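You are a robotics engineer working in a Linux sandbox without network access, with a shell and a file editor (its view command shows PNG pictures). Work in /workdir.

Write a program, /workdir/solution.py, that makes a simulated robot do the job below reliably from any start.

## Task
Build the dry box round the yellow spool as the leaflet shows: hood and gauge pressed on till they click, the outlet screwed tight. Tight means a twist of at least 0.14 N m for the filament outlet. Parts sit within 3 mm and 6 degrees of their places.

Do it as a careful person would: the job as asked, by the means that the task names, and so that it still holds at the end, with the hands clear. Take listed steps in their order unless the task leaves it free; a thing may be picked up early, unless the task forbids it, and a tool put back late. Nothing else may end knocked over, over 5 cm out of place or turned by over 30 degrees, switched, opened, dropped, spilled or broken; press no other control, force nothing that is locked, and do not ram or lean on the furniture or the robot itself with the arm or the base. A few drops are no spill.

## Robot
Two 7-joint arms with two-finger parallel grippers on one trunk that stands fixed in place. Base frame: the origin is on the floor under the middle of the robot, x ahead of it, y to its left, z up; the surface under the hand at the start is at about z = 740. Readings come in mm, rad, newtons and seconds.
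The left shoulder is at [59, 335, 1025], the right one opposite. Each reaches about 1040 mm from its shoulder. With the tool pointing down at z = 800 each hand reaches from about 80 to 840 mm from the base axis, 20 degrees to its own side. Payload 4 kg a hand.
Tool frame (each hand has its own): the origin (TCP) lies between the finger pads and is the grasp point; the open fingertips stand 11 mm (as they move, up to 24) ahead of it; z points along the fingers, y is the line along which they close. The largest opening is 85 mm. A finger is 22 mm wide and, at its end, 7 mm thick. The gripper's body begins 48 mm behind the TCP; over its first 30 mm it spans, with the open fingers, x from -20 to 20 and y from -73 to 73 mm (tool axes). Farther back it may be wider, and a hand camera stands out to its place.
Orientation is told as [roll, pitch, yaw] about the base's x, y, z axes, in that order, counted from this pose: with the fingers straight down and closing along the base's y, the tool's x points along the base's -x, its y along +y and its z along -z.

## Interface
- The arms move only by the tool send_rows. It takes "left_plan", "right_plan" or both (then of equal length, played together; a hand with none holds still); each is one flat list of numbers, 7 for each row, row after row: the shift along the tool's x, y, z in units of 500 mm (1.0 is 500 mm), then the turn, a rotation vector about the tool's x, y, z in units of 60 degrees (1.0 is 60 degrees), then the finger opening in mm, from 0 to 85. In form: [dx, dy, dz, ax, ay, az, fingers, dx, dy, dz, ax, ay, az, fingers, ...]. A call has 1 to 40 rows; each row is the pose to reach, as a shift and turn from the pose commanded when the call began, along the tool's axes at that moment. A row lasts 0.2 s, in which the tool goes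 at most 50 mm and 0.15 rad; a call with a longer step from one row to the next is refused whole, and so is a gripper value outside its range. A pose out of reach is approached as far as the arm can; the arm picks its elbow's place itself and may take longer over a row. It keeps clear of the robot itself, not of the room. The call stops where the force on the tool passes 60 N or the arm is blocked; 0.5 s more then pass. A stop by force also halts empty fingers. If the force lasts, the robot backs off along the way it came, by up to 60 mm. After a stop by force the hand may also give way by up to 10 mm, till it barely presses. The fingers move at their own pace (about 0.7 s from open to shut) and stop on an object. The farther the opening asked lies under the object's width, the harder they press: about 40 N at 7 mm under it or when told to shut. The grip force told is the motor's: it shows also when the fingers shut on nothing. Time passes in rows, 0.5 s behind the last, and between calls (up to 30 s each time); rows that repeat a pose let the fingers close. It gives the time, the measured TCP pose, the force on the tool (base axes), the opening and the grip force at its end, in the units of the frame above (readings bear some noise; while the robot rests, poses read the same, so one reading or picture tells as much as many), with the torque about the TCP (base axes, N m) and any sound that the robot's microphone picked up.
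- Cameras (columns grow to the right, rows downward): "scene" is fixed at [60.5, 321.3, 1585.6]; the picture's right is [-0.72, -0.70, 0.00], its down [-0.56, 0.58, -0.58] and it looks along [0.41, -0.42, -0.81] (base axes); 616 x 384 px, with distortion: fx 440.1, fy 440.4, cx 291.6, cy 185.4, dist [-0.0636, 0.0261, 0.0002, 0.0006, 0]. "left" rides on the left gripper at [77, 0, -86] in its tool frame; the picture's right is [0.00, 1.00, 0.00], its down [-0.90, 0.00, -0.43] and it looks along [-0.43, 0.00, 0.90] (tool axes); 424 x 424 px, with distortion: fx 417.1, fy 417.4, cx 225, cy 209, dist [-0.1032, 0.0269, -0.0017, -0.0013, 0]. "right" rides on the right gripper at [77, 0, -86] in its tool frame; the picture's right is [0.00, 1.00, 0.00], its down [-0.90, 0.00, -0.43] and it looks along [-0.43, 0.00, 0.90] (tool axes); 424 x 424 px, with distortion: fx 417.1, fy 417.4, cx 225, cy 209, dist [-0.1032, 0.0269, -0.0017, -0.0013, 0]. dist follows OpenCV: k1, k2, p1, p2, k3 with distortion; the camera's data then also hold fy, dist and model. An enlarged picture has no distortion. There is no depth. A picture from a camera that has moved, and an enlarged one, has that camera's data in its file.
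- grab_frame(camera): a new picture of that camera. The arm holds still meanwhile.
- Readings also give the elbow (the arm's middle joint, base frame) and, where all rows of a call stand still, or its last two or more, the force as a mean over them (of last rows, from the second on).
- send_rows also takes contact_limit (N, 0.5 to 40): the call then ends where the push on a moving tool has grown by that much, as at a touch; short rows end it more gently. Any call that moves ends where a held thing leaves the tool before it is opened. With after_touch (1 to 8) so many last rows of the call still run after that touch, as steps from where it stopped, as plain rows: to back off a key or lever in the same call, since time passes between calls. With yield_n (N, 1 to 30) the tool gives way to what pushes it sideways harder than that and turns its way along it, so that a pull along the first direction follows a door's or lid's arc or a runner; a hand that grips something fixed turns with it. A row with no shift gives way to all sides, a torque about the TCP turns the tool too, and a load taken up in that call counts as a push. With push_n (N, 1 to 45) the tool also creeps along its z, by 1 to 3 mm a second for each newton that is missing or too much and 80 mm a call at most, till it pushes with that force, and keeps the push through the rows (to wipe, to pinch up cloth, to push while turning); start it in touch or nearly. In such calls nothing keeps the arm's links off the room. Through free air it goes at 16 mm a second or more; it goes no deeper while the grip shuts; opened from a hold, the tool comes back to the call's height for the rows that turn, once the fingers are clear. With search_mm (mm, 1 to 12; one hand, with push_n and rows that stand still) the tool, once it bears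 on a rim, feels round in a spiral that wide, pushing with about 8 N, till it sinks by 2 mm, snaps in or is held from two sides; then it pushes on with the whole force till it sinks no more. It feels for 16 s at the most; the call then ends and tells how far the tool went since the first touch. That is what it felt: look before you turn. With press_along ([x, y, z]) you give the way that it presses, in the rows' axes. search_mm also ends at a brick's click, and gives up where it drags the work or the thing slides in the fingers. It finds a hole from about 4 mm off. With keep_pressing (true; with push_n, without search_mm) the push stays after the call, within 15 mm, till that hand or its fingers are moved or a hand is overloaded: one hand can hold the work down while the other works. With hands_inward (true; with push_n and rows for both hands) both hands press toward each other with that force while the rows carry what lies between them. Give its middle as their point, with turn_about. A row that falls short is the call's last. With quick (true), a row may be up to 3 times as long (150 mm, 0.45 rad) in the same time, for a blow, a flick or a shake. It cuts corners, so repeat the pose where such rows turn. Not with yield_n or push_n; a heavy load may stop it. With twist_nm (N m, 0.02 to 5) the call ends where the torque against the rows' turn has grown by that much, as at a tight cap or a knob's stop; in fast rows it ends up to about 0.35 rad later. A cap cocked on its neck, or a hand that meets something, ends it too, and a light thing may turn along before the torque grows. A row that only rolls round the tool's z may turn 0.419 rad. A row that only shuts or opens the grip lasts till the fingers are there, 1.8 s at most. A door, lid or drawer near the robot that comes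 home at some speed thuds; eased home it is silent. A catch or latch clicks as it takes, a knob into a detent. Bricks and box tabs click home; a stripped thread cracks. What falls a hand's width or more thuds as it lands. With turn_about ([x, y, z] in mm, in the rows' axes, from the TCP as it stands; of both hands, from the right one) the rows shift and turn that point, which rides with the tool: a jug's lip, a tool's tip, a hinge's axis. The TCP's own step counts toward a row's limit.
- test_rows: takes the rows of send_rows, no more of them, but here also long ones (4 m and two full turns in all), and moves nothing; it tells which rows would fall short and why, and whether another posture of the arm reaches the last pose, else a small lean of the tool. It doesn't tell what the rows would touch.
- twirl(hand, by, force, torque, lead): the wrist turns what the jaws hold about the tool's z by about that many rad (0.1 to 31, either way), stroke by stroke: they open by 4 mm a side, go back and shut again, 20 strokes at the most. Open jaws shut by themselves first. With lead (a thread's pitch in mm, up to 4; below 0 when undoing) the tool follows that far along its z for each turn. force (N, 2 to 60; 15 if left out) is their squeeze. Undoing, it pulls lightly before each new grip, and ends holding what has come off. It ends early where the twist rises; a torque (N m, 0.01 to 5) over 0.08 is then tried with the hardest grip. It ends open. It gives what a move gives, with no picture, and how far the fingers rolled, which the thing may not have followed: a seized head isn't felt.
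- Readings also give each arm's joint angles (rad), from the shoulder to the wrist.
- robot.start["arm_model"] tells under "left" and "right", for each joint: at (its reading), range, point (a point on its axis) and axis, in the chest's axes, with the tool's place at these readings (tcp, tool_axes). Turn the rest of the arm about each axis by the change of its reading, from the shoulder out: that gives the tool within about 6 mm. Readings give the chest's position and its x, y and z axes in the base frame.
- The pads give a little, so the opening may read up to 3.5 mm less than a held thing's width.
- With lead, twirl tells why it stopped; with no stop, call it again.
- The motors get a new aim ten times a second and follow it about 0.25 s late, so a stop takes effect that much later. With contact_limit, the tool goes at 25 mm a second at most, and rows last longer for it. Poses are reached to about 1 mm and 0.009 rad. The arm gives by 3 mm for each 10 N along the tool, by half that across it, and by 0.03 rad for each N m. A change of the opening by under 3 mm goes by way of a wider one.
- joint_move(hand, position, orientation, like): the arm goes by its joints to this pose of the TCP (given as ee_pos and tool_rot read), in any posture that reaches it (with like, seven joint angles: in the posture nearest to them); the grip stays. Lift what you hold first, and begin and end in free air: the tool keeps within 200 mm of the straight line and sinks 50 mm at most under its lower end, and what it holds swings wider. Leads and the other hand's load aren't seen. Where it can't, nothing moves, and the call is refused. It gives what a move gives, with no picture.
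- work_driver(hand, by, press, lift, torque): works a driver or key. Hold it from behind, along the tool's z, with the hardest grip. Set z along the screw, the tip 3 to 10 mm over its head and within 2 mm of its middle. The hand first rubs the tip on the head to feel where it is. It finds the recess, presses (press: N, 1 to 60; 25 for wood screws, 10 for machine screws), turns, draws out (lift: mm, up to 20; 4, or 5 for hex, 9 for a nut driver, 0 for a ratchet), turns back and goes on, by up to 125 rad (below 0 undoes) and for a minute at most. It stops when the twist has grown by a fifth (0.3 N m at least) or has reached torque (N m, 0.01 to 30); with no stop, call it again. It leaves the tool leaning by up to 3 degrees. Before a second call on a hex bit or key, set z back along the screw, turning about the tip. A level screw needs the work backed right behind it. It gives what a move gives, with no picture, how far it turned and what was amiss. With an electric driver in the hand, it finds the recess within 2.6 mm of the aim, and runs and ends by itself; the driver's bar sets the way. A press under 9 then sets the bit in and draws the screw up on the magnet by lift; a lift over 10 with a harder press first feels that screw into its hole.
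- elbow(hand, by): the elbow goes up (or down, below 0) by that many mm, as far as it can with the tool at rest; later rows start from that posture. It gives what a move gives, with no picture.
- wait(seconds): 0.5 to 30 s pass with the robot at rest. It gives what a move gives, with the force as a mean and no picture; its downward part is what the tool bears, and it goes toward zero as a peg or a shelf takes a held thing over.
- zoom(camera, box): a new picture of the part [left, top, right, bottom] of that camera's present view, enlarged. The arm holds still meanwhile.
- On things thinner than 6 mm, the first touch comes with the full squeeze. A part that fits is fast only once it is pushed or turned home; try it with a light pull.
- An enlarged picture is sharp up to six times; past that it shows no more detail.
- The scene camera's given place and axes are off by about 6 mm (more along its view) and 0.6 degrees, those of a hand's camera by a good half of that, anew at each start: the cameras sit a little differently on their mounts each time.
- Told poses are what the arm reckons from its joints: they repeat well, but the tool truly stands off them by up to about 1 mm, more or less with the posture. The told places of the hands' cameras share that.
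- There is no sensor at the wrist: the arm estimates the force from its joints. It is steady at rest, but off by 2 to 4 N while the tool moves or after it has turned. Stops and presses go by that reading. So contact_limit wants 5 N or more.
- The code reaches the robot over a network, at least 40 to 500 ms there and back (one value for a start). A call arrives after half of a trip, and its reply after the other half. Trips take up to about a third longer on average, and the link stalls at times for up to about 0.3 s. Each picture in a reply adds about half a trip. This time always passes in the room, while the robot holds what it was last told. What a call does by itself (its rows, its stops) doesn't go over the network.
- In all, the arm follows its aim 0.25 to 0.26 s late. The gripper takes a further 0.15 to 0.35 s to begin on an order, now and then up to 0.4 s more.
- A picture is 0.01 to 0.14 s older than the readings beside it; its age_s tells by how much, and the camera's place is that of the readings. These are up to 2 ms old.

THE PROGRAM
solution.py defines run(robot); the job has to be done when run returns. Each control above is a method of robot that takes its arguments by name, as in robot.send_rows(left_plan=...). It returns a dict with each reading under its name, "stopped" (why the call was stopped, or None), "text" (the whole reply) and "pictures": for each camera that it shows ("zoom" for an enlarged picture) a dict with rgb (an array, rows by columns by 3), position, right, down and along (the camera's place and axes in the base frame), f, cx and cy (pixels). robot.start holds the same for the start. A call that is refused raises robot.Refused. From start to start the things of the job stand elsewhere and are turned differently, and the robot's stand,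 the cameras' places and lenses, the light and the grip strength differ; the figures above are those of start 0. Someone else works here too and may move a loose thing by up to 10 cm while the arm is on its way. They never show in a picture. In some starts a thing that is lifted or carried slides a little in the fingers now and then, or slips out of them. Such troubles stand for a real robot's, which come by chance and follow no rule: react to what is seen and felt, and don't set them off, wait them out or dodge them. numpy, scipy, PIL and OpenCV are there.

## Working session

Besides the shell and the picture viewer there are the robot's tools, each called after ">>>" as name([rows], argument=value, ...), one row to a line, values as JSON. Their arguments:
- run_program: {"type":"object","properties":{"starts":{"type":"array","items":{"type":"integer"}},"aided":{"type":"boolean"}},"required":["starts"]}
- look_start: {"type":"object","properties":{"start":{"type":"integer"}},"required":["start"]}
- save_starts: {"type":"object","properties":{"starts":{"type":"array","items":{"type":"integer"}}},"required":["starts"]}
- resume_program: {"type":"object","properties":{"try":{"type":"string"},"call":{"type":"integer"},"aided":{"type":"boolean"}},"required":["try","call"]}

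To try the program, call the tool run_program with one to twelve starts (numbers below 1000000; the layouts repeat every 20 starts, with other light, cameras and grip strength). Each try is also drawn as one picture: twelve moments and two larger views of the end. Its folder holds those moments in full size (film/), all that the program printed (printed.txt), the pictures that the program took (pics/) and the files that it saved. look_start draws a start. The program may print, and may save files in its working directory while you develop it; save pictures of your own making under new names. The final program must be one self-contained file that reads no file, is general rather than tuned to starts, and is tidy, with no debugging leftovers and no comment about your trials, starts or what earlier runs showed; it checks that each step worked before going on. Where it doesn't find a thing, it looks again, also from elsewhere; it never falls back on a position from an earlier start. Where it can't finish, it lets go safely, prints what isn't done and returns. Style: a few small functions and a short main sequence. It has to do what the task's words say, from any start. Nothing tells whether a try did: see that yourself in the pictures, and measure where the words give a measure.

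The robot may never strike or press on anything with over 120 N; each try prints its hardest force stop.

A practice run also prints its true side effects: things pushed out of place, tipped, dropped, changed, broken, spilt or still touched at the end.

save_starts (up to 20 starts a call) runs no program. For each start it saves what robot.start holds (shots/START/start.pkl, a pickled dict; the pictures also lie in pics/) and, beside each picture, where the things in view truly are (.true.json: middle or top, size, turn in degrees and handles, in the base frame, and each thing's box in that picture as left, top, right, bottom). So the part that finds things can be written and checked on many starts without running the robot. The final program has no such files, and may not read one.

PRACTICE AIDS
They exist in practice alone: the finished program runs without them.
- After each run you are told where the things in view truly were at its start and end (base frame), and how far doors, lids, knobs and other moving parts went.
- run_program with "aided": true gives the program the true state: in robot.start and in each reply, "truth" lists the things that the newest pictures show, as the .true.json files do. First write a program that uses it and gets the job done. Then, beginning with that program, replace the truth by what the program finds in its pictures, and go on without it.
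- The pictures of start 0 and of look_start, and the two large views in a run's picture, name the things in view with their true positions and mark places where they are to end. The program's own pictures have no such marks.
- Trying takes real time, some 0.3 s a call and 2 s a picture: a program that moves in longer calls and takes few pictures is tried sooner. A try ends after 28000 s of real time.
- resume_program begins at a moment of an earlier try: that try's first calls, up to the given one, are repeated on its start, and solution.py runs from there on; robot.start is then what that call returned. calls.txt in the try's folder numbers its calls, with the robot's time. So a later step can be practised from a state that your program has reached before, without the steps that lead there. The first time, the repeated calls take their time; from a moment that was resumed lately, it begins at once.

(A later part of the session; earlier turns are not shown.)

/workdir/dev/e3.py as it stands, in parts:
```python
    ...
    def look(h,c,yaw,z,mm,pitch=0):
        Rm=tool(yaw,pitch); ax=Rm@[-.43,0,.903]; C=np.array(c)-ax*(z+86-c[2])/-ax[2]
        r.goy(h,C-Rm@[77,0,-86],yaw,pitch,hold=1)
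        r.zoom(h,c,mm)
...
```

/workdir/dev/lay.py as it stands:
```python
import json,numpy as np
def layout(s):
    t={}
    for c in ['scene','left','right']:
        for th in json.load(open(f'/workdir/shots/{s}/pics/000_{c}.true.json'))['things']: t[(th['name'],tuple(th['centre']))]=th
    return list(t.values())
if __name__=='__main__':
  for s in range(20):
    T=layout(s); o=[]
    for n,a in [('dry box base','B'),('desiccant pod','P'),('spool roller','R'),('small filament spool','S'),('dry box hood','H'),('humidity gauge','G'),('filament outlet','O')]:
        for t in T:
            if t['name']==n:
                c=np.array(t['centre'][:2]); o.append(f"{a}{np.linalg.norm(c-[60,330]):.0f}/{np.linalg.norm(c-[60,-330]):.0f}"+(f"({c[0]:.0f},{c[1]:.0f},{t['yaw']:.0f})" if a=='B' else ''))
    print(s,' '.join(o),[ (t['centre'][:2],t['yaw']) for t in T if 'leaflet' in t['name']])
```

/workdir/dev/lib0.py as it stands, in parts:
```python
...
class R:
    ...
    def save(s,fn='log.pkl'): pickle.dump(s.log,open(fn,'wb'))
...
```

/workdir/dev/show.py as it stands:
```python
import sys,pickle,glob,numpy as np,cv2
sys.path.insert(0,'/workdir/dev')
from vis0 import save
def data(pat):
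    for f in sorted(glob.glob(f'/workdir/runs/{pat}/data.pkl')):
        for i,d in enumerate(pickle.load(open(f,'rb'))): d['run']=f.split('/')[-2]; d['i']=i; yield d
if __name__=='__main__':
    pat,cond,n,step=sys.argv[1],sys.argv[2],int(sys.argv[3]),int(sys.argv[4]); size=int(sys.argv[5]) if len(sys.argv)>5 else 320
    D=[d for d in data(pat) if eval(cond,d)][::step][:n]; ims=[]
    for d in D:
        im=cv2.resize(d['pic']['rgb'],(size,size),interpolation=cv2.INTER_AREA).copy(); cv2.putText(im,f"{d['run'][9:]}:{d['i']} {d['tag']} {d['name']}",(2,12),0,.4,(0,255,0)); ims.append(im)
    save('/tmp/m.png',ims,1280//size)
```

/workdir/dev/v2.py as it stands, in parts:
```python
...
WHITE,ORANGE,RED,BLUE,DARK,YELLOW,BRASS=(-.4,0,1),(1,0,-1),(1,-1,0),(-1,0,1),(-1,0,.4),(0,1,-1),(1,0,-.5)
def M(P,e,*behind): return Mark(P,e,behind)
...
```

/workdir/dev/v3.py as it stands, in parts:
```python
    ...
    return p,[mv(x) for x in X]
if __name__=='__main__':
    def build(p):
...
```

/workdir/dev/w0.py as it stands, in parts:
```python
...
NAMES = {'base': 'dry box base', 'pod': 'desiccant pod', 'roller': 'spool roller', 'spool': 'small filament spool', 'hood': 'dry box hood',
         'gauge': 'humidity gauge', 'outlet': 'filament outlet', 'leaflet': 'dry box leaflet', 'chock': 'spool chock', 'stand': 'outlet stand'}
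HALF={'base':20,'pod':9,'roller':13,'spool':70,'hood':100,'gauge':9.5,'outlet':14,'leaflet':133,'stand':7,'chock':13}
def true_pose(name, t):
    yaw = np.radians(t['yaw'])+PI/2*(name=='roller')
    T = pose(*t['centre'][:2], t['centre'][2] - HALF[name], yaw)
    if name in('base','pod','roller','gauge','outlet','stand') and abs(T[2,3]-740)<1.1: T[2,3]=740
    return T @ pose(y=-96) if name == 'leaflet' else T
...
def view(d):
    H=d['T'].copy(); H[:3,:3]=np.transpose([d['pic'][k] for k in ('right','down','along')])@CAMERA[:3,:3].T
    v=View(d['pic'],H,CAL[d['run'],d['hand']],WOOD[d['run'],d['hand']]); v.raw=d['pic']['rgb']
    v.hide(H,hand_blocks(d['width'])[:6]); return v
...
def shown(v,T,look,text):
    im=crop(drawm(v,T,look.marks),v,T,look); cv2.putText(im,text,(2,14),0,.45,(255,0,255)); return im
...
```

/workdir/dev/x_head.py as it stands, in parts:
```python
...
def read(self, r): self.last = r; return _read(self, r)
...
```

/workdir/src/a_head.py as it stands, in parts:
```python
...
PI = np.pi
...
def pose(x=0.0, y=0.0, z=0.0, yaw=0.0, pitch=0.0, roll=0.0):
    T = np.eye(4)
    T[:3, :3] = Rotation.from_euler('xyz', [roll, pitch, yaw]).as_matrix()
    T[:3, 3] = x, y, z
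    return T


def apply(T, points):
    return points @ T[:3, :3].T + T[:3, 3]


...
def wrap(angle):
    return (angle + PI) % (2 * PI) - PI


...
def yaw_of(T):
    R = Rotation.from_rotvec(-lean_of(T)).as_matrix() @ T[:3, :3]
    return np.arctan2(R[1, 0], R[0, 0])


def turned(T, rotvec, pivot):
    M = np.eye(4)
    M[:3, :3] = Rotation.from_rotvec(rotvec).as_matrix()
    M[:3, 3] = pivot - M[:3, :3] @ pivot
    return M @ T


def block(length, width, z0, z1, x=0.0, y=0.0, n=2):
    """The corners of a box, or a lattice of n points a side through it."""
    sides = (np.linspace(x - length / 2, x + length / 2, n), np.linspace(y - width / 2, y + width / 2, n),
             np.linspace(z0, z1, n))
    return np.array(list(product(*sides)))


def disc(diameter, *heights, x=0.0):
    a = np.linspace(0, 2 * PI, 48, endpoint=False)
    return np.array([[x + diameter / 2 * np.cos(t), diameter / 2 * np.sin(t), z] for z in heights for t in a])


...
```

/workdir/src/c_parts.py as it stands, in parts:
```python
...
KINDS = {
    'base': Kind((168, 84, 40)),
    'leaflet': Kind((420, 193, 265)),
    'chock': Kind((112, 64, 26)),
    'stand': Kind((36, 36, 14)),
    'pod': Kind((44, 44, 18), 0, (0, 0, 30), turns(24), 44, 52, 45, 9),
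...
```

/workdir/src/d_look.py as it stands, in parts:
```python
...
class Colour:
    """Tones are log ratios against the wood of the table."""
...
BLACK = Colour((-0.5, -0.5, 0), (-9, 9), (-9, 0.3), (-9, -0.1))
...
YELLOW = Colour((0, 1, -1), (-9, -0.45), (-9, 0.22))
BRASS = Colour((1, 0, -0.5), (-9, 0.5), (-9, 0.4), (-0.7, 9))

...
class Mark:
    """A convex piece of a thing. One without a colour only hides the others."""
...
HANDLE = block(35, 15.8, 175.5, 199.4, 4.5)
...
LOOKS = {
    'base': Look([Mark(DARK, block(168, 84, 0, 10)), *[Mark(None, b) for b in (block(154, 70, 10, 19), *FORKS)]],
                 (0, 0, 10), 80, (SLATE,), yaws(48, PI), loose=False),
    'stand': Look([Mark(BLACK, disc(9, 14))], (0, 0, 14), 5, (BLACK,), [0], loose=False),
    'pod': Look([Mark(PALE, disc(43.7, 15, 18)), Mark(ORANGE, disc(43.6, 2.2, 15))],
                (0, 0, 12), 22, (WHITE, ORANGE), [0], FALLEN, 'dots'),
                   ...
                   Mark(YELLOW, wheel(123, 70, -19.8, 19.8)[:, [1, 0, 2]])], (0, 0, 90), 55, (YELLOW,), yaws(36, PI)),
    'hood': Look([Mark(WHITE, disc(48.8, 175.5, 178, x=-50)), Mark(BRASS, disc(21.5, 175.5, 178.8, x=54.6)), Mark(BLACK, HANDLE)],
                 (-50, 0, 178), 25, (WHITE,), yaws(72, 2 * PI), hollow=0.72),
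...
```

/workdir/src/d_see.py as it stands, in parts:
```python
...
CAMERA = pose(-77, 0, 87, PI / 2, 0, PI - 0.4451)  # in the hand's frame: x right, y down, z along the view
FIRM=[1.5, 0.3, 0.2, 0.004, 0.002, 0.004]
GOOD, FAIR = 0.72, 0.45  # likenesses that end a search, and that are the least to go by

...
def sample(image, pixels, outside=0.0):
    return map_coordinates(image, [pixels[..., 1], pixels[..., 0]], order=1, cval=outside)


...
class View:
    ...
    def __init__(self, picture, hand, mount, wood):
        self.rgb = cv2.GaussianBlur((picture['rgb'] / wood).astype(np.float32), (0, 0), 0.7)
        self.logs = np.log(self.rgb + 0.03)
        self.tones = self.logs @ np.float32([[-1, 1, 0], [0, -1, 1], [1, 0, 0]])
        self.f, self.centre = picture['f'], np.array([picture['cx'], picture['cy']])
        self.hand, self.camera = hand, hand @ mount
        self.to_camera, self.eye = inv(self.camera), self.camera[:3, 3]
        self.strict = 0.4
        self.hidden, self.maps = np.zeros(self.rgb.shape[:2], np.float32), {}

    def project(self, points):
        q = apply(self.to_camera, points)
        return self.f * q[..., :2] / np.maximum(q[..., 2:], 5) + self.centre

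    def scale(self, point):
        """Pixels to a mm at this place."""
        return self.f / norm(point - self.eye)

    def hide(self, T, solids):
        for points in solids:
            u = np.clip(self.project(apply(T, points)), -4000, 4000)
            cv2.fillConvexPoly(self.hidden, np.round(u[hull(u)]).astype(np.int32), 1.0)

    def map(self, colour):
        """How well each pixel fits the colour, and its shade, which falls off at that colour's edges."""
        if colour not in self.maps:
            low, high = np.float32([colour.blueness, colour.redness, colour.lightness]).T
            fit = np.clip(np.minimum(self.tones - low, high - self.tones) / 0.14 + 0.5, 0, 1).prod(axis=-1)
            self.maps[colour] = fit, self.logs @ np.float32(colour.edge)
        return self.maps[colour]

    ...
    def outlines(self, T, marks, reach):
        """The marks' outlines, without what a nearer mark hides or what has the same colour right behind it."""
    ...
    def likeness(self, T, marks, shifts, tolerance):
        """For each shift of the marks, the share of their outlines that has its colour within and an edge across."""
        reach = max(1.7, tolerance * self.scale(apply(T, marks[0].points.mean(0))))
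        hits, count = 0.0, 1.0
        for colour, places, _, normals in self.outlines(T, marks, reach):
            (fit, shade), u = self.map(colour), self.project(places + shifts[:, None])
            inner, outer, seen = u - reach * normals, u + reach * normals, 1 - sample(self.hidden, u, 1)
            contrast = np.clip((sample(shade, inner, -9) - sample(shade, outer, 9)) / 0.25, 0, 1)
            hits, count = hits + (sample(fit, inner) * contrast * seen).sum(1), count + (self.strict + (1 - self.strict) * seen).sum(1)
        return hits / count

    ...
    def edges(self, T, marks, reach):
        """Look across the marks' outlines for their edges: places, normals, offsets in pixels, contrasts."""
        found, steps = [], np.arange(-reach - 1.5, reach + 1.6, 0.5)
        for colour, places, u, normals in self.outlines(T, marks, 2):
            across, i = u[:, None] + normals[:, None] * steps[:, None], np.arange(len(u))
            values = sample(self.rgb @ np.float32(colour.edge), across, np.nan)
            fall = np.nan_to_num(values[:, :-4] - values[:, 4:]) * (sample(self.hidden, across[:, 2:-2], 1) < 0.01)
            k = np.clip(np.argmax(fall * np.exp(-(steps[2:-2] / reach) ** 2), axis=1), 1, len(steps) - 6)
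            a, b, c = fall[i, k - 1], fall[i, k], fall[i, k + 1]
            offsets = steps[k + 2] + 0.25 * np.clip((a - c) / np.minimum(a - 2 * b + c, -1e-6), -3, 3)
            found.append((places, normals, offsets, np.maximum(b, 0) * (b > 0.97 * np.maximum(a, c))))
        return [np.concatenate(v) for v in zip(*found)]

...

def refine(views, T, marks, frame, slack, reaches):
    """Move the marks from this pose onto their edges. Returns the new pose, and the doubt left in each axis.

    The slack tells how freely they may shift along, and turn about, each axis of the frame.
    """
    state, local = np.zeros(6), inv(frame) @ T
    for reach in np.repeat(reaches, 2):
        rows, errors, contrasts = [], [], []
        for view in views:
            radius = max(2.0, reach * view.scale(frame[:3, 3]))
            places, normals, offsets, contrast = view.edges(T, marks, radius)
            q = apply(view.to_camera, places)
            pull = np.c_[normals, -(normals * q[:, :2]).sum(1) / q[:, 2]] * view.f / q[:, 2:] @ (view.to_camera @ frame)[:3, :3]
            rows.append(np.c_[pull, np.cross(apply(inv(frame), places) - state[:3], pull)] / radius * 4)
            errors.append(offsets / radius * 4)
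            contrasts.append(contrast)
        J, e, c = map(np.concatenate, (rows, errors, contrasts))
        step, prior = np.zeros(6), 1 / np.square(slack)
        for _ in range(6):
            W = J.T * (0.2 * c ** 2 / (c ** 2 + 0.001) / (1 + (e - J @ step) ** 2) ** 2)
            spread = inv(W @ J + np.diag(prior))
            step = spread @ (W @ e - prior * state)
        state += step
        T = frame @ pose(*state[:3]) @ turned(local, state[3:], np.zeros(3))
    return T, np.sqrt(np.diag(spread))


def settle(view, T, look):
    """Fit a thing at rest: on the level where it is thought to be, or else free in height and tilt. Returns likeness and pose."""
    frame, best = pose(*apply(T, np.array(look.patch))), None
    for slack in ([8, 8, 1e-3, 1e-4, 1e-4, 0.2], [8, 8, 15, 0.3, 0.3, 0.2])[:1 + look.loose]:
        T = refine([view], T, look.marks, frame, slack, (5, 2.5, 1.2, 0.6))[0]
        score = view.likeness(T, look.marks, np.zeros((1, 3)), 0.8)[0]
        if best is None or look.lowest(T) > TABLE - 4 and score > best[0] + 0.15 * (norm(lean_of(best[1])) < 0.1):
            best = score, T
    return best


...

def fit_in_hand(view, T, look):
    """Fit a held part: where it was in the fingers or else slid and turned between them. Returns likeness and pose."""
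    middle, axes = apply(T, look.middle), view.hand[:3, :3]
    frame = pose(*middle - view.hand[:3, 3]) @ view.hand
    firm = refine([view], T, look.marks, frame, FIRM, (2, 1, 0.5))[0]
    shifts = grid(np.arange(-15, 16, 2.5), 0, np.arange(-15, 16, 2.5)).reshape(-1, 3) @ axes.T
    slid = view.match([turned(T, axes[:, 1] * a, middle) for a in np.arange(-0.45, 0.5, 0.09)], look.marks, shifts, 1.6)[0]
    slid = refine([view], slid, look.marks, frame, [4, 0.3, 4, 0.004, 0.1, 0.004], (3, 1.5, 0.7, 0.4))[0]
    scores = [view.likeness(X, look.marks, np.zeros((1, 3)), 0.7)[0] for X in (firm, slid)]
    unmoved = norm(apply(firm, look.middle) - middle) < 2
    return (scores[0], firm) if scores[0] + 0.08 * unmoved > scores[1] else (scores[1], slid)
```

View /tmp/m.png

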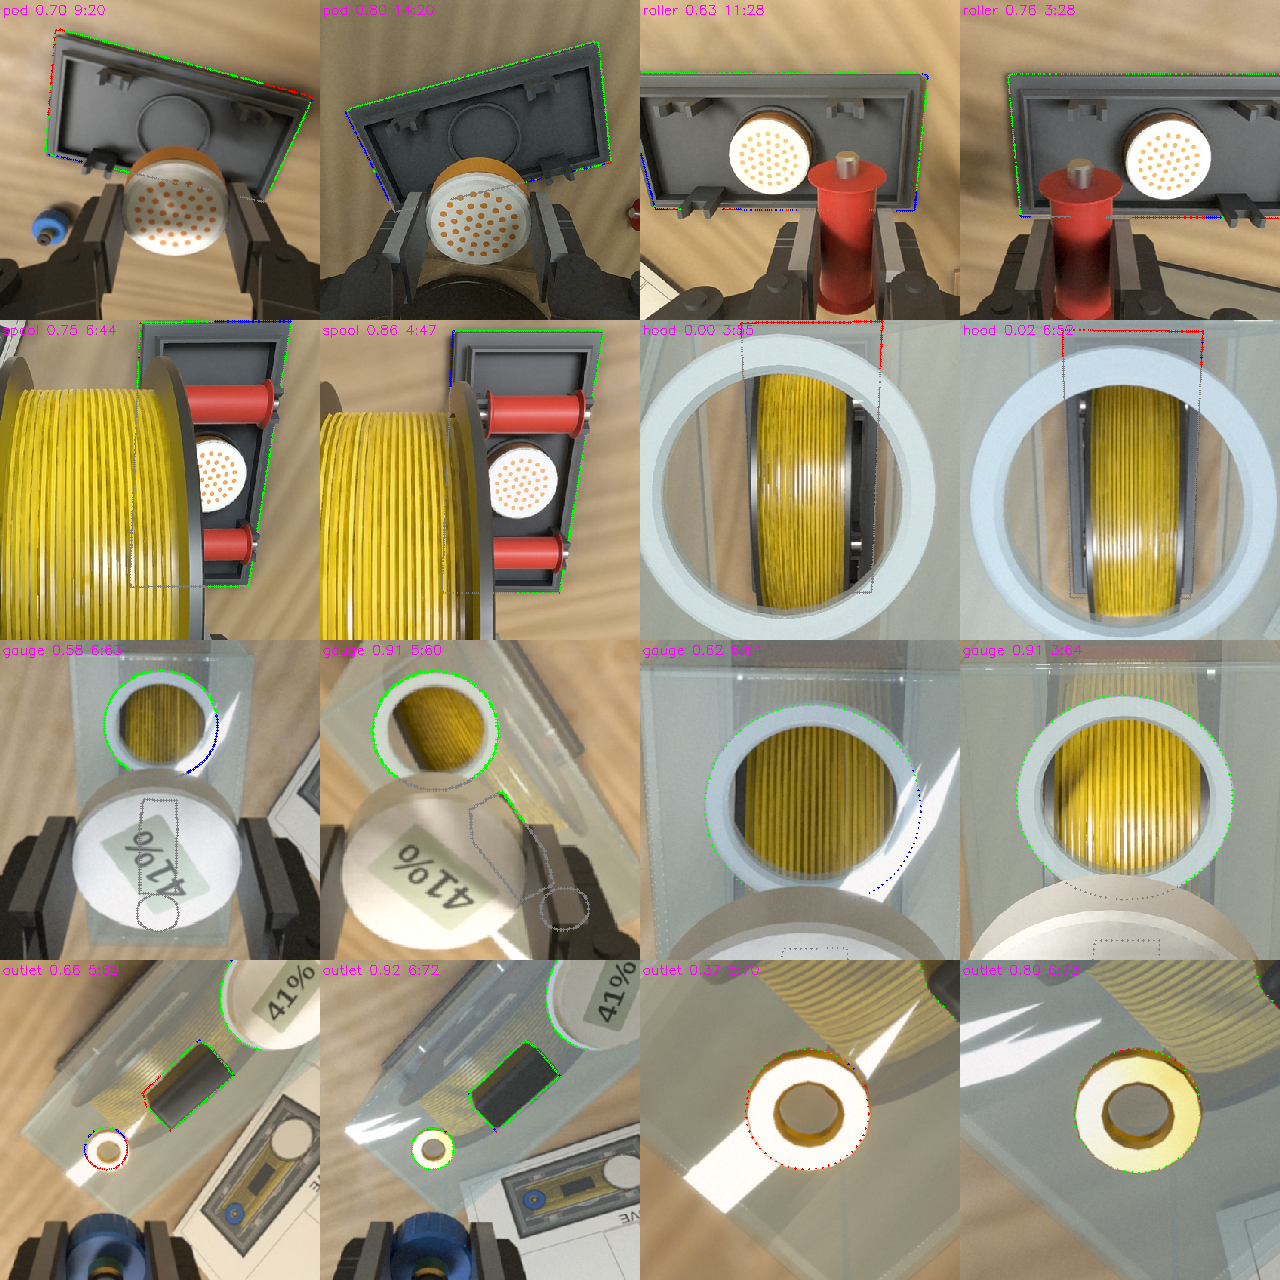

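```bash
cd /workdir/dev; cat > w8.py <<'E'
exec(open('/workdir/dev/w0.py').read())
R=[]
for d in D:
    if d['tag']!='near' or d['load'] not in('pod','roller','spool'): continue
    v=view(d); v.strict=.05; v.hide(v.hand@d['grip'],[m.points for m in LOOKS[d['load']].marks]); t=[t for t in d['truth'] if t['name']==NAMES['base']][0]; X=true_pose('base',t); look=LOOKS['base']
    s,T=settle(v,X,look); e=(T-X)[:3,3]@v.hand[:3,:3]
    F=refine([v],T,look.marks,pose(*X[:3,3]),[8,8,8,1e-4,1e-4,.2],(2,1,.5))[0]; f=(F-X)[:3,3]@v.hand[:3,:3]
    print(d['run'],d['i'],d['hand'][0],d['load'],'%.2f'%s,e[:2],'free',f,'%.2f'%v.likeness(F,look.marks,np.zeros((1,3)),.8)[0],'age',d['pic'].get('age_s'),'rel yaw %.1f'%np.degrees(wrap(yaw_of(v.hand)-yaw_of(X))))
    R.append((norm(e),v,T,X,d))
R.sort(key=lambda r:-r[0]); ims=[]
for n,v,T,X,d in R[:2]:
    im=cv2.resize(np.clip(255*(v.raw/255)**.6,0,255).astype(np.uint8),None,fx=2,fy=2,interpolation=cv2.INTER_CUBIC)
    for P,col in((T,(0,255,0)),(X,(255,0,0))):
        for c,_,u,_ in v.outlines(P,look.marks,3):
            for p in u: cv2.circle(im,(int(round(2*p[0]+.5)),int(round(2*p[1]+.5))),0,col,-1)
    ims.append(im)
save('/tmp/m.png',ims,2)
E
python w8.py
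```

```text
025_start0 20 l pod 0.80 [ 1.11 -0.59] free [ 1.41  0.05 -1.59] 0.97 age 0.048 rel yaw 89.9
025_start0 31 r roller 0.67 [ 1.31 -0.23] free [ 1.69  0.19 -2.08] 0.65 age 0.05 rel yaw -89.7
025_start0 39 r roller 0.72 [1.84 0.47] free [ 2.81 -0.75 -5.59] 0.94 age 0.05 rel yaw -89.7
025_start0 47 l spool 0.79 [-0.68  1.03] free [-0.71  0.33 -1.82] 0.80 age 0.051 rel yaw -0.1
025_start13 20 r pod 0.87 [ 1.08 -0.63] free [ 0.97 -0.98  0.97] 0.77 age 0.03 rel yaw 75.8
025_start13 28 r roller 0.75 [-0.97 -0.69] free [-0.97 -0.69  0.  ] 0.75 age 0.047 rel yaw 90.1
025_start13 31 r roller 0.77 [-0.45 -0.32] free [-0.56 -0.38  0.27] 0.76 age 0.055 rel yaw 89.6
025_start13 34 r roller 0.82 [-0.82 -0.55] free [-0.84 -0.56  0.06] 0.82 age 0.045 rel yaw 90.0
025_start3 20 r pod 0.93 [ 0.51 -0.33] free [ 0.62  0.11 -1.33] 0.98 age 0.037 rel yaw -104.2
025_start3 28 r roller 0.76 [0.49 0.16] free [ 1.18 -0.81 -4.29] 0.95 age 0.052 rel yaw -89.9
025_start3 36 r roller 0.79 [ 0.9  -0.26] free [ 1.69  0.62 -4.65] 0.89 age 0.051 rel yaw -90.0
025_start3 44 l spool 0.91 [ 0.7  -0.05] free [ 0.7  -0.05  0.22] 0.91 age 0.038 rel yaw -179.6
026_start11 20 r pod 0.74 [-1.31 -0.15] free [-1.77  0.13 -0.97] 0.72 age 0.089 rel yaw 104.6
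026_start11 28 l roller 0.79 [ 0.85 -1.07] free [ 1.01 -0.85 -1.06] 0.87 age 0.099 rel yaw -90.0
026_start11 36 l roller 0.81 [0.51 0.01] free [ 1.32 -1.04 -5.23] 0.95 age 0.102 rel yaw -90.0
026_start11 44 l spool 0.85 [-0.51 -0.82] free [-0.55 -0.33 -1.31] 0.85 age 0.111 rel yaw -0.2
026_start14 20 l pod 0.80 [ 2.16 -0.28] free [ 2.33  0.44 -2.07] 0.98 age 0.047 rel yaw 75.6
026_start14 28 r roller 0.73 [1.37 0.45] free [ 2.23 -0.51 -4.78] 0.94 age 0.019 rel yaw -89.8
026_start14 36 l roller 0.81 [ 1.88 -0.22] free [1.71 0.17 1.61] 0.79 age 0.019 rel yaw 89.9
026_start14 39 l roller 0.89 [ 1.5  -0.37] free [ 2.09 -1.13 -3.18] 0.95 age 0.034 rel yaw 88.9
026_start14 42 l roller 0.79 [ 1.57 -0.29] free [ 2.28 -1.3  -4.2 ] 0.95 age 0.026 rel yaw 90.4
026_start4 23 l pod 0.86 [0.6 0.3] free [ 0.73  0.84 -1.53] 0.98 age 0.094 rel yaw -104.5
026_start4 31 l roller 0.75 [0.49 1.68] free [ 1.23  2.52 -4.02] 0.91 age 0.096 rel yaw -90.1
026_start4 39 l roller 0.83 [0.46 0.46] free [ 1.08 -0.33 -3.47] 0.95 age 0.086 rel yaw -90.3
026_start4 47 l spool 0.86 [ 0.02 -0.28] free [-0.    0.33 -1.62] 0.87 age 0.115 rel yaw -0.0
026_start5 20 r pod 0.92 [0.99 0.01] free [ 1.12  0.5  -1.43] 0.98 age 0.033 rel yaw 75.6
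026_start5 28 r roller 0.79 [ 1.37 -0.61] free [ 1.63 -0.32 -1.54] 0.89 age 0.045 rel yaw 89.9
026_start5 36 l roller 0.78 [ 0.26 -0.28] free [ 0.84 -1.11 -3.46] 0.93 age 0.033 rel yaw 89.6
026_start5 44 l spool 0.88 [-0.17 -1.76] free [-0.17 -1.78 -0.04] 0.88 age 0.036 rel yaw -0.0
026_start6 20 l pod 0.79 [1.4  1.29] free [ 1.48  0.8  -1.4 ] 0.95 age 0.048 rel yaw -75.5
026_start6 28 l roller 0.73 [ 1.63 -1.33] free [ 1.76 -1.15 -0.85] 0.75 age 0.026 rel yaw 90.0
026_start6 36 r roller 0.72 [ 0.98 -0.36] free [ 1.13 -0.2  -0.84] 0.75 age 0.04 rel yaw -89.9
026_start6 44 l spool 0.75 [-0.47  0.15] free [-0.51  0.61 -1.18] 0.78 age 0.039 rel yaw -180.0
026_start9 20 l pod 0.58 [-0.72 -0.98] free [-0.66 -1.01 -0.05] 0.58 age 0.021 rel yaw 104.8
```

View /tmp/m.png

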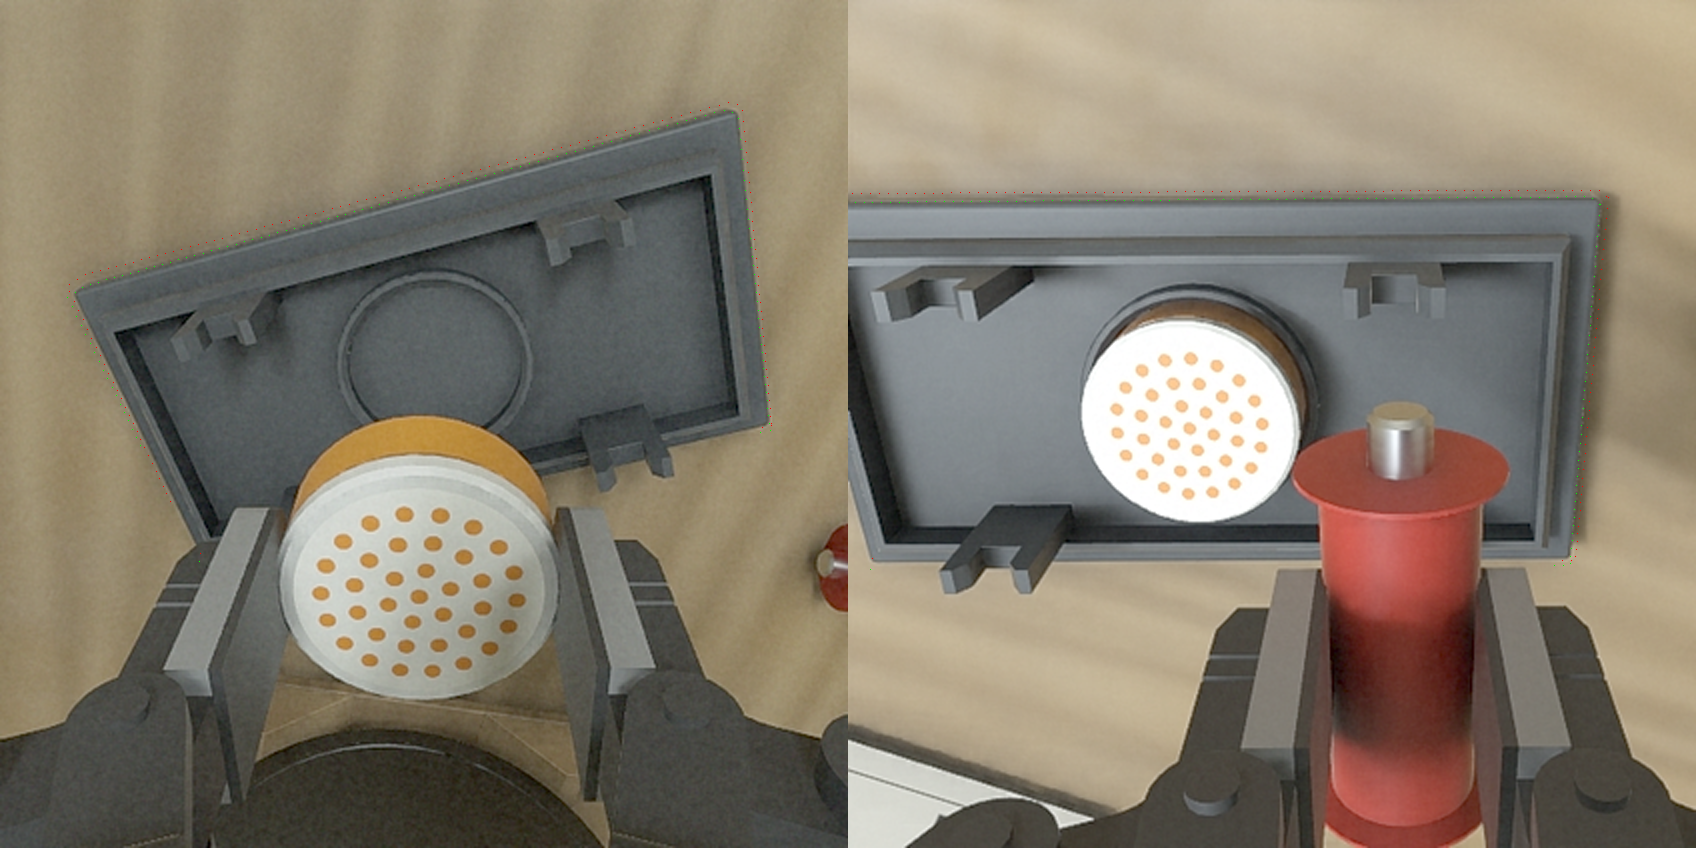

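```bash
cd /workdir/dev; cat > w9.py <<'E'
exec(open('/workdir/dev/w0.py').read())
from dataclasses import replace
def tune(sights,make,p0,slack,reach=1.0,rounds=5):
    p=np.array(p0,float); Ts=[T for v,T in sights]
    for it in range(rounds):
        marks=make(p); A=np.zeros((len(p),len(p))); b=np.zeros(len(p)); rs=[]
        for i,(v,_) in enumerate(sights):
            Ts[i]=T=refine([v],Ts[i],marks,pose(*apply(Ts[i],marks[0].points.mean(0))),slack,(2,1) if it==0 else (1,))[0]
            sc=v.scale(apply(T,marks[0].points.mean(0))); pl,n,off,c=v.edges(T,marks,max(2,reach*sc)); u=v.project(pl)
            if len(u)<10: continue
            def support(ms,TT):
                U=[v.project(apply(TT,m.points)) for m in ms if m.colour]; U0=[v.project(apply(T,m.points)) for m in marks if m.colour]
                h0=np.array([(n@x.T).max(1) for x in U0]); k=abs(h0-(u*n).sum(1)).argmin(0); return (np.array([(n@x.T).max(1) for x in U])-h0)[k,np.arange(len(u))]
            Jp=np.transpose([support(make(p+.05*e),T)/.05 for e in np.eye(len(p))]); Jx=np.transpose([support(marks,pose(*T[:3,3])@M@pose(*-T[:3,3])@T)/.05 for M in (pose(.05),pose(0,.05),pose(yaw=.0005))])
            w=c**2/(c**2+.001)/(1+(off/sc/.4)**2)/sc**2*min(1,sc/2)**2; H=np.linalg.inv((Jx.T*w)@Jx+1e-3*np.eye(3)); P=lambda Y:Y-Jx@H@(Jx.T*w)@Y
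            A+=(P(Jp).T*w)@P(Jp); b+=(P(Jp).T*w)@P(off); rs+=list((abs(off)/sc)[c>.05])
        p+=np.linalg.solve(A+3*np.eye(len(p)),b); print(p,'+-',np.sqrt(np.diag(np.linalg.inv(A+1e-3*np.eye(len(p)))))*.4,'median res %.3f'%np.median(rs))
    return p,Ts
if __name__=='__main__':
    S=[]
    for d in D:
        if d['run']>'03' or d['tag'] not in('near','far') and not(d['tag']=='survey' and d['i']<16) or d['load'] not in(None,'pod','roller','spool') or not d['load'] and d['tag']!='survey' and d['name'] not in('pod','roller'): continue
        t=[t for t in d['truth'] if t['name']==NAMES['base']]
        if not t: continue
        v=view(d); X=true_pose('base',t[0]); u=v.project(X[:3,3])
        if (u<50).any() or (u>374).any(): continue
        if d['load']: v.hide(v.hand@d['grip'],[m.points for m in LOOKS[d['load']].marks])
        S.append((v,X))
    cov=LOOKS['base'].marks[1:]
    make=lambda p:[Mark(DARK,np.r_[block(p[0],p[1],p[2],p[3]-p[4]),block(p[0]-2*p[4],p[1]-2*p[4],p[3],p[3]),block(p[0]-2*p[2],p[1]-2*p[2],0,0)]),*cov]
    print(len(S)); p,Ts=tune(S,make,[167,83,1,10,1],[8,8,1e-3,1e-4,1e-4,.2],rounds=6)
    E=np.array([((T-X)[:3,3]@v.hand[:3,:3])[:2] for (v,X),T in zip(S,Ts) if v.scale(X[:3,3])>1.4]); print(len(E),E.mean(0),E.std(0),abs(E).max(0))
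E
python w9.py
```

```text
101
[167.2   82.94   1.11  10.07   0.95] +- [0.39 0.28 0.75 1.59 1.93] median res 0.074
[167.31  82.88   1.18  10.13   0.92] +- [0.37 0.26 0.75 1.34 1.68] median res 0.075
[167.44  82.83   1.24  10.12   0.87] +- [0.37 0.25 0.76 0.94 1.31] median res 0.074
[167.5   82.8    1.27  10.07   0.87] +- [0.36 0.24 0.72 0.86 1.23] median res 0.074
[167.53  82.79   1.3   10.02   0.87] +- [0.36 0.24 0.71 0.91 1.28] median res 0.074
[167.55  82.79   1.34  10.     0.86] +- [0.36 0.24 0.7  0.91 1.3 ] median res 0.074
34 [ 0.14 -0.02] [0.64 0.57] [1.36 1.12]
```

```bash
cd /workdir/src; python - <<'E'
s=open('d_look.py').read()
s=s.replace("Mark(DARK, block(168, 84, 0, 10))","Mark(DARK, np.r_[block(167.5, 82.8, 1.2, 9), block(165.5, 80.8, 0, 10)])")
s=s.replace("BRASS = Colour((1, 0, -0.5), (-9, 0.5), (-9, 0.4), (-0.7, 9))","BRASS = Colour((1, 0, -0.5), (-9, 9), (-9, 0.4), (-0.7, 9))\nHOLE = Colour((-0.3, -0.3, -0.3), (-9, 9))")
s=s.replace("Mark(BLACK, HANDLE)],","Mark(BLACK, HANDLE),\n                  Mark(HOLE, disc(40.5, 178, x=-50)), Mark(HOLE, disc(11, 178.8, x=54.6))],")
open('d_look.py','w').write(s)
s=open('d_see.py').read()
a=s.index("def refine"); b=s.index("def settle")
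s=s[:a]+'''def refine(views, T, marks, frame, slack, reaches):
    """Move the marks from this pose onto their edges; the slack tells how freely along and about each axis of the frame.

    Returns the share of the outlines that then lies on edges, in the direction where it is least, and the new pose.
    """
    state, local, prior = np.zeros(6), inv(frame) @ T, 1 / np.square(slack)
    for reach in np.repeat(reaches, 2):
        found = []
        for view in views:
            radius = max(2.0, reach * view.scale(frame[:3, 3]))
            places, normals, offsets, contrasts = view.edges(T, marks, radius)
            q = apply(view.to_camera, places)
            pull = np.c_[normals, -(normals * q[:, :2]).sum(1) / q[:, 2]] * view.f / q[:, 2:] @ (view.to_camera @ frame)[:3, :3]
            rows = np.c_[pull, np.cross(apply(inv(frame), places) - state[:3], pull)]
            found.append((rows / radius * 4, offsets / radius * 4, contrasts ** 2 / (contrasts ** 2 + 0.001), normals))
        J, e, sure, normals = map(np.concatenate, zip(*found))
        step = np.zeros(6)
        for _ in range(6):
            W = J.T * (0.2 * sure / (1 + (e - J @ step) ** 2) ** 2)
            step = np.linalg.solve(W @ J + np.diag(prior), W @ e - prior * state)
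        state += step
        T = frame @ pose(*state[:3]) @ turned(local, state[3:], np.zeros(3))
    facing = (normals @ [[1, 0.71, 0, -0.71], [0, 0.71, 1, 0.71]]) ** 2
    return min(sure * (abs(e - J @ step) < 2.5) @ facing / (facing.sum(0) + 6)), T


'''+s[b:]
s=s.replace("(5, 2.5, 1.2, 0.6))[0]","(5, 2.5, 1.2, 0.6))[1]")
s=s.replace("""            found.append((places, normals, offsets, np.maximum(b, 0) * (b > 0.97 * np.maximum(a, c))))
""","""            contrasts, seen = np.maximum(b, 0) * (b > 0.97 * np.maximum(a, c)), sample(self.hidden, u, 1) < 0.01
            found.append([v[seen] for v in (places, normals, offsets, contrasts)])
""")
s=s.replace("(self.strict + (1 - self.strict) * seen)","(0.4 + 0.6 * seen)").replace("        self.strict = 0.4\n","")
a=s.index("def fit_in_hand")
s=s[:a]+'''def fit_in_hand(view, T, look):
    """Fit a held part: where it was in the fingers, or else slid and turned between them. Returns share and pose."""
    middle, axes = apply(T, look.middle), view.hand[:3, :3]
    frame, aside = pose(*middle - view.hand[:3, 3]) @ view.hand, view.camera[:3, 1]
    share, firm = refine([view], T, look.marks, frame, [1.5, 0.3, 0.2, 0.004, 0.002, 0.004], (2, 1, 0.5))
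    options = [(share + 0.12 * (norm(apply(firm, look.middle) - middle) < 2), firm)]
    for shift, pitch in product((-10, -5, 0, 5, 10), (-0.25, 0, 0.25)) if options[0][0] < 0.85 else ():
        start = pose(*shift * aside) @ turned(T, pitch * axes[:, 1], middle)
        options.append(refine([view], start, look.marks, frame, [8, 0.3, 8, 0.004, 0.2, 0.004], (4, 2, 1, 0.5)))
    return max(options, key=lambda o: o[0])


'''
s=s.replace("FIRM=[1.5, 0.3, 0.2, 0.004, 0.002, 0.004]\n","")
open('d_see.py','w').write(s)
E
cd ../dev; cat > w10.py <<'E'
exec(open('/workdir/dev/w0.py').read())
ims=[]; rng=np.random.default_rng(0)
for name in sys.argv[1].split(','):
    look=LOOKS[name]; R=[]; B=[]; t0=time.time()
    for d in D:
        if d['tag']!='held' or d['load']!=name or abs(d['width']-KINDS[name].width)>3: continue
        v=view(d); G=v.hand@inv(pose(*KINDS[name].grasp))
        if name=='hood': G=v.hand@d['grip']
        s,T=fit_in_hand(v,G,look); mid=np.array([0,0,HALF[name]]); c=apply(T,mid)
        t=min([t for t in d['truth'] if t['name']==NAMES[name]],key=lambda t:norm(t['centre']-c),default=None)
        if t is None: continue
        g=inv(v.hand)@T; e=(c-t['centre'])@v.hand[:3,:3]; tilt=abs(t['tilt']-90*(name in('roller','spool')))
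        R.append((s,v,T,f'{name} {s:.2f} {d["run"][9:]}:{d["i"]}',[*e,np.degrees(np.arcsin(g[0,2]))*(name!='spool')],tilt))
        if len(B)<16 and tilt<3:
            a=rng.uniform(0,2*PI); r=rng.uniform(3,11); P=pose(*v.hand[:3,:3]@[r*np.cos(a),0,r*np.sin(a)])@turned(T,v.hand[:3,1]*rng.uniform(-.2,.2)*(len(B)%2)*(name!='hood'),c)
            s2,T2=fit_in_hand(v,P,look); B.append([s2,*((apply(T2,mid)-c)@v.hand[:3,:3])[[0,2]],np.degrees(np.arcsin((inv(T)@T2)[0,2]))*(name!='spool')])
    R.sort(key=lambda r:r[0]); E=np.array([r[4] for r in R]); print(name,len(R),np.percentile([r[0] for r in R],[0,10,50,90]),'mean',E.mean(0),'sd',E.std(0),'t %.2f'%((time.time()-t0)/(len(R)+len(B))))
    for r in R:
        if abs(np.array(r[4][:3])).max()>1.9 or abs(r[4][3])>1.5 or r[5]>2: print('    ',r[3],np.array(r[4]),r[5])
    B=np.array(B); print('  slid: min share %.2f'%B[:,0].min(),'x',B[:,1].round(1),'\n     pitch',B[:,3].round(1))
    ims+=[shown(v,T,look,t) for s,v,T,t,*_ in (R[0],R[1])]
save('/tmp/m.png',ims,4)
E
python w10.py pod,roller,spool,hood,gauge,outlet
```

```text
pod 31 [0.73 0.78 0.86 0.92] mean [-0.7  -0.08 -0.09  0.03] sd [0.45 0.58 0.42 0.07] t 0.22
  slid: min share 0.60 x [-0.  -0.2 -0.1 -0.  -0.1 -0.1 -0.1 -0.2 -0.3  0.4 -0.  -0.   0.  -0.1  0.  -0. ] 
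     pitch [ 0.   0.2  0.1 -0.1  0.   0.1  0.1  0.1  0.2  3.4  0.1  0.1  0.   0.2 -0.   0. ]
roller 54 [0.59 0.69 0.74 0.81] mean [-0.28 -0.15  0.66  2.56] sd [0.53 0.43 0.49 6.04] t 0.33
     roller 0.74 14:41 [ 0.25 -0.62  1.65 17.03] 17
     roller 0.74 14:40 [-0.41 -0.39  0.58 17.08] 17
     roller 0.76 14:43 [ 0.65 -0.12  0.98 17.05] 17
     roller 0.76 13:35 [-0.33  0.2   1.29 17.15] 17
     roller 0.77 13:33 [-0.54 -0.13  0.9  17.16] 17
     roller 0.79 13:30 [-0.4  -0.47  0.27 16.74] 16
     roller 0.79 13:32 [-1.18 -0.03  0.68 17.02] 16
     roller 0.82 14:38 [ 0.14 -0.48  1.59 17.  ] 16
  slid: min share 0.58 x [ 0.  -0.   0.   0.   0.   0.1  0.2  0.1  0.1  0.1 -0.1 -0.1 -0.  -0.1 -0.1  0.1] 
     pitch [-0.2 -0.3 -0.5 -0.4 -0.2 -0.5 -0.6  0.1 -0.   0.1  0.4  0.5  0.   0.3  0.3 -0.1]
spool 18 [0.28 0.32 0.4  0.42] mean [-0.14  0.24 -0.41  0.  ] sd [1.27 0.5  1.2  0.  ] t 0.45
     spool 0.28 3:45 [-3.26  0.68  2.18  0.  ] 0
     spool 0.32 3:43 [-3.5   0.41  1.68  0.  ] 0
     spool 0.42 11:45 [ 1.15 -0.21 -1.98  0.  ] 0
  slid: min share 0.22 x [-0.6  0.5  0.9 -0.5  3.4  4.4  0.  -0.1 -4.7  0.1  3.5 -1.4  9.2 -0.8  0.   0.1] 
     pitch [-0. -0. -0. -0. -0.  0. -0. -0. -0. -0.  0.  0. -0. -0. -0. -0.]
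hood 18 [0.53 0.53 0.56 0.69] mean [-0.04 -0.22  0.32 -0.11] sd [0.5  0.27 0.56 0.35] t 0.47
     hood 0.54 0:54 [ 1.11 -0.5   1.4  -1.53] 0
  slid: min share 0.33 x [ 3.3 -1.5 -0.  -0.  -0.   0.   3.4 -0.1 -3.1  0.4  1.  -8.7 -0.3  0.   0.4  0.3] 
     pitch [-2.6  1.2  0.   0.  -0.  -0.  -2.7  0.1  2.3 -0.3  0.3  6.9  0.2 -0.  -0.3 -0.3]
gauge 14 [0.42 0.43 0.49 0.59] mean [ 0.03 -0.01 -0.43  0.01] sd [0.51 0.34 0.5  0.02] t 0.52
  slid: min share 0.35 x [ 4.9  0.8 -0.  -2.6  0.5  1.   0.8  1.   5.5  0.4  0.4  5.6  0.7  0.5] 
     pitch [ 7.  -0.5 -2.9 -0.2 -2.7 -2.  -2.  -3.5  6.6 -0.2 -0.2  6.7 -0.1  0.1]
outlet 10 [0.43 0.45 0.54 0.62] mean [ 0.52  0.08 -0.65 -0.02] sd [0.62 0.36 0.73 0.55] t 0.32
     outlet 0.61 0:74 [ 1.16  0.82 -1.75  1.53] 1
  slid: min share 0.41 x [-0.1  0.5  0.6  0.3  1.   0.   0.   0.   0.4  0. ] 
     pitch [ -0.1   1.8   2.8   0.3 -10.4  -0.1   0.   -0.   -0.2  -0.1]
```

```bash
cd /workdir/src; python - <<'E'
s=open('d_see.py').read()
a=s.index("def fit_in_hand")
s=s[:a]+'''def fit_in_hand(view, T, look):
    """Fit a held part: where it was in the fingers, or else slid, or else turned between them. Returns share and pose."""
    middle, axes, fine = apply(T, look.middle), view.hand[:3, :3], max(0.5, look.radius / 40)
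    frame, aside = pose(*middle - view.hand[:3, 3]) @ view.hand, view.camera[:3, 1]
    share, firm = refine([view], T, look.marks, frame, [1.5, 0.3, 0.2, 0.004, 0.002, 0.004], (2, 1, fine))
    options = [(share + 0.1 * (norm(apply(firm, look.middle) - middle) < 2), firm)]
    for shift, pitch in product((-10, -5, 0, 5, 10), (0, -0.2, 0.2)) if options[0][0] < 0.85 else ():
        start, slack = pose(*shift * aside) @ turned(T, pitch * axes[:, 1], middle), [8, 0.3, 8, 0.004, abs(pitch) + 0.002, 0.004]
        share, slid = refine([view], start, look.marks, frame, slack, (4, 2, 1, fine))
        options.append((share - 0.5 * abs(pitch), slid))
    return max(options, key=lambda o: o[0])


'''
open('d_see.py','w').write(s)
E
cd ../dev; sed -i 's/rng.uniform(-.2,.2)\*(len(B)%2)/rng.uniform(-.2,.2)*(len(B)%4==3)/' w10.py; python w10.py pod,roller,spool,hood,gauge,outlet
```

```text
pod 31 [0.7  0.78 0.84 0.91] mean [-0.69 -0.08 -0.11  0.01] sd [0.45 0.58 0.44 0.03] t 0.27
  slid: min share 0.60 x [-0.  -0.1 -0.1 -0.  -0.1 -0.1 -0.1 -0.2 -0.2 -0.   0.  -0.   0.  -0.  -0.  -0. ] 
     pitch [ 0.   0.   0.  -0.1  0.   0.   0.   0.2  0.1 -0.   0.   0.1  0.   0.   0.   0.1]
roller 54 [0.59 0.66 0.76 0.81] mean [-0.28 -0.15  0.66  2.53] sd [0.52 0.43 0.48 6.04] t 0.30
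     roller 0.64 14:40 [-0.39 -0.4   0.56 17.04] 17
     roller 0.65 14:41 [ 0.26 -0.63  1.62 16.99] 17
     roller 0.66 14:43 [ 0.63 -0.13  1.01 17.07] 17
     roller 0.69 13:35 [-0.32  0.19  1.28 17.15] 17
     roller 0.69 13:30 [-0.39 -0.47  0.26 16.74] 16
     roller 0.71 13:33 [-0.51 -0.14  0.85 17.11] 17
     roller 0.71 13:32 [-1.24 -0.03  0.77 17.11] 16
     roller 0.73 14:38 [ 0.13 -0.49  1.59 17.  ] 16
  slid: min share 0.53 x [-0.  -0.1 -0.1  0.1 -0.  -0.   0.1  0.1  0.1  0.1  0.1 -0.1  0.  -0.  -0.   0.1] 
     pitch [-0.  -0.  -0.  -0.4 -0.  -0.  -0.   0.  -0.   0.   0.   0.4  0.   0.   0.  -0.1]
spool 18 [0.35 0.4  0.46 0.49] mean [ 0.12  0.24 -0.24  0.  ] sd [0.99 0.48 1.55 0.  ] t 0.44
     spool 0.35 3:45 [-3.3   0.69  2.29  0.  ] 0
     spool 0.37 3:43 [-0.1   0.43  4.3  -0.  ] 0
     spool 0.46 11:45 [ 1.14 -0.17 -1.99  0.  ] 0
  slid: min share 0.30 x [-0.5 -0.1  6.3 -0.4 -0.   4.4  0.  -0.  -4.8  0.   3.6 -1.1  9.2 -0.7  0.1  0. ] 
     pitch [ 0.  0.  0.  0. -0.  0.  0. -0.  0.  0.  0.  0. -0.  0.  0. -0.]
hood 18 [0.52 0.52 0.54 0.67] mean [-0.16 -0.21  0.31 -0.01] sd [0.45 0.29 0.5  0.05] t 0.43
  slid: min share 0.33 x [ 0.1  0.1  0.  -0.  -0.   0.  -0.  -0.  -0.   0.   1.3 -0.1 -0.1  0.   0.   0. ] 
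     pitch [-0.  -0.1 -0.  -0.   0.  -0.   0.   0.   0.  -0.   0.   0.1 -0.  -0.  -0.  -0. ]
gauge 14 [0.43 0.44 0.51 0.61] mean [-0.17 -0.02 -0.2   0.01] sd [0.93 0.34 1.15 0.02] t 0.50
     gauge 0.43 3:62 [-1.95  0.17  2.42  0.01] 0
     gauge 0.47 6:61 [-2.33  0.31  2.32  0.01] 0
  slid: min share 0.33 x [-3.2 -3.  -2.9  2.3  0.  -0.  -1.1 -0.1 -0.2  0.2  0.2  5.2 -3.5  0.6] 
     pitch [-0.  -0.  -0.  -7.  -0.   0.   0.  -2.4 -0.  -0.  -0.  -7.7 -0.   0. ]
outlet 10 [0.41 0.43 0.51 0.59] mean [ 0.44  0.1  -0.54 -0.01] sd [0.64 0.36 0.67 0.01] t 0.32
  slid: min share 0.34 x [0.  3.7 0.6 0.7 0.1 0.1 0.  1.5 0.4 0. ] 
     pitch [ 0.   0.   2.7  2.4 -0.  -0.  -0.  -9.5 -0.  -0. ]
```

```bash
cd /workdir/dev; cat > w11.py <<'E'
exec(open('/workdir/dev/w0.py').read())
ims=[]; name=sys.argv[1]; look=LOOKS[name]
for d in D:
    if d['tag']!='held' or d['load']!=name or abs(d['width']-KINDS[name].width)>3: continue
    v=view(d); G=v.hand@inv(pose(*KINDS[name].grasp)); frame=pose(*apply(G,look.middle)-v.hand[:3,3])@v.hand
    s,T=refine([v],G,look.marks,frame,[1.5,.3,.2,.004,.002,.004],(2,1,max(.5,look.radius/40))); im=np.ascontiguousarray(np.clip(255*(v.raw/255)**.8,0,255).astype(np.uint8))
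    pl,n,off,c=v.edges(T,look.marks,max(2,max(.5,look.radius/40)*v.scale(frame[:3,3])))
    for p,cc in zip(v.project(pl)[::2],c[::2]): cv2.circle(im,(int(round(p[0])),int(round(p[1]))),0,(0,255,0) if cc>.03 else (255,0,0),-1)
    cv2.putText(im,f'{s:.2f} {d["run"][9:]}:{d["i"]}',(2,14),0,.45,(255,0,255)); ims.append(im)
save('/tmp/m.png',ims[int(sys.argv[2])::int(sys.argv[3])][:9],3)
E
python w11.py gauge 5 1
```

```text
(no output)
```

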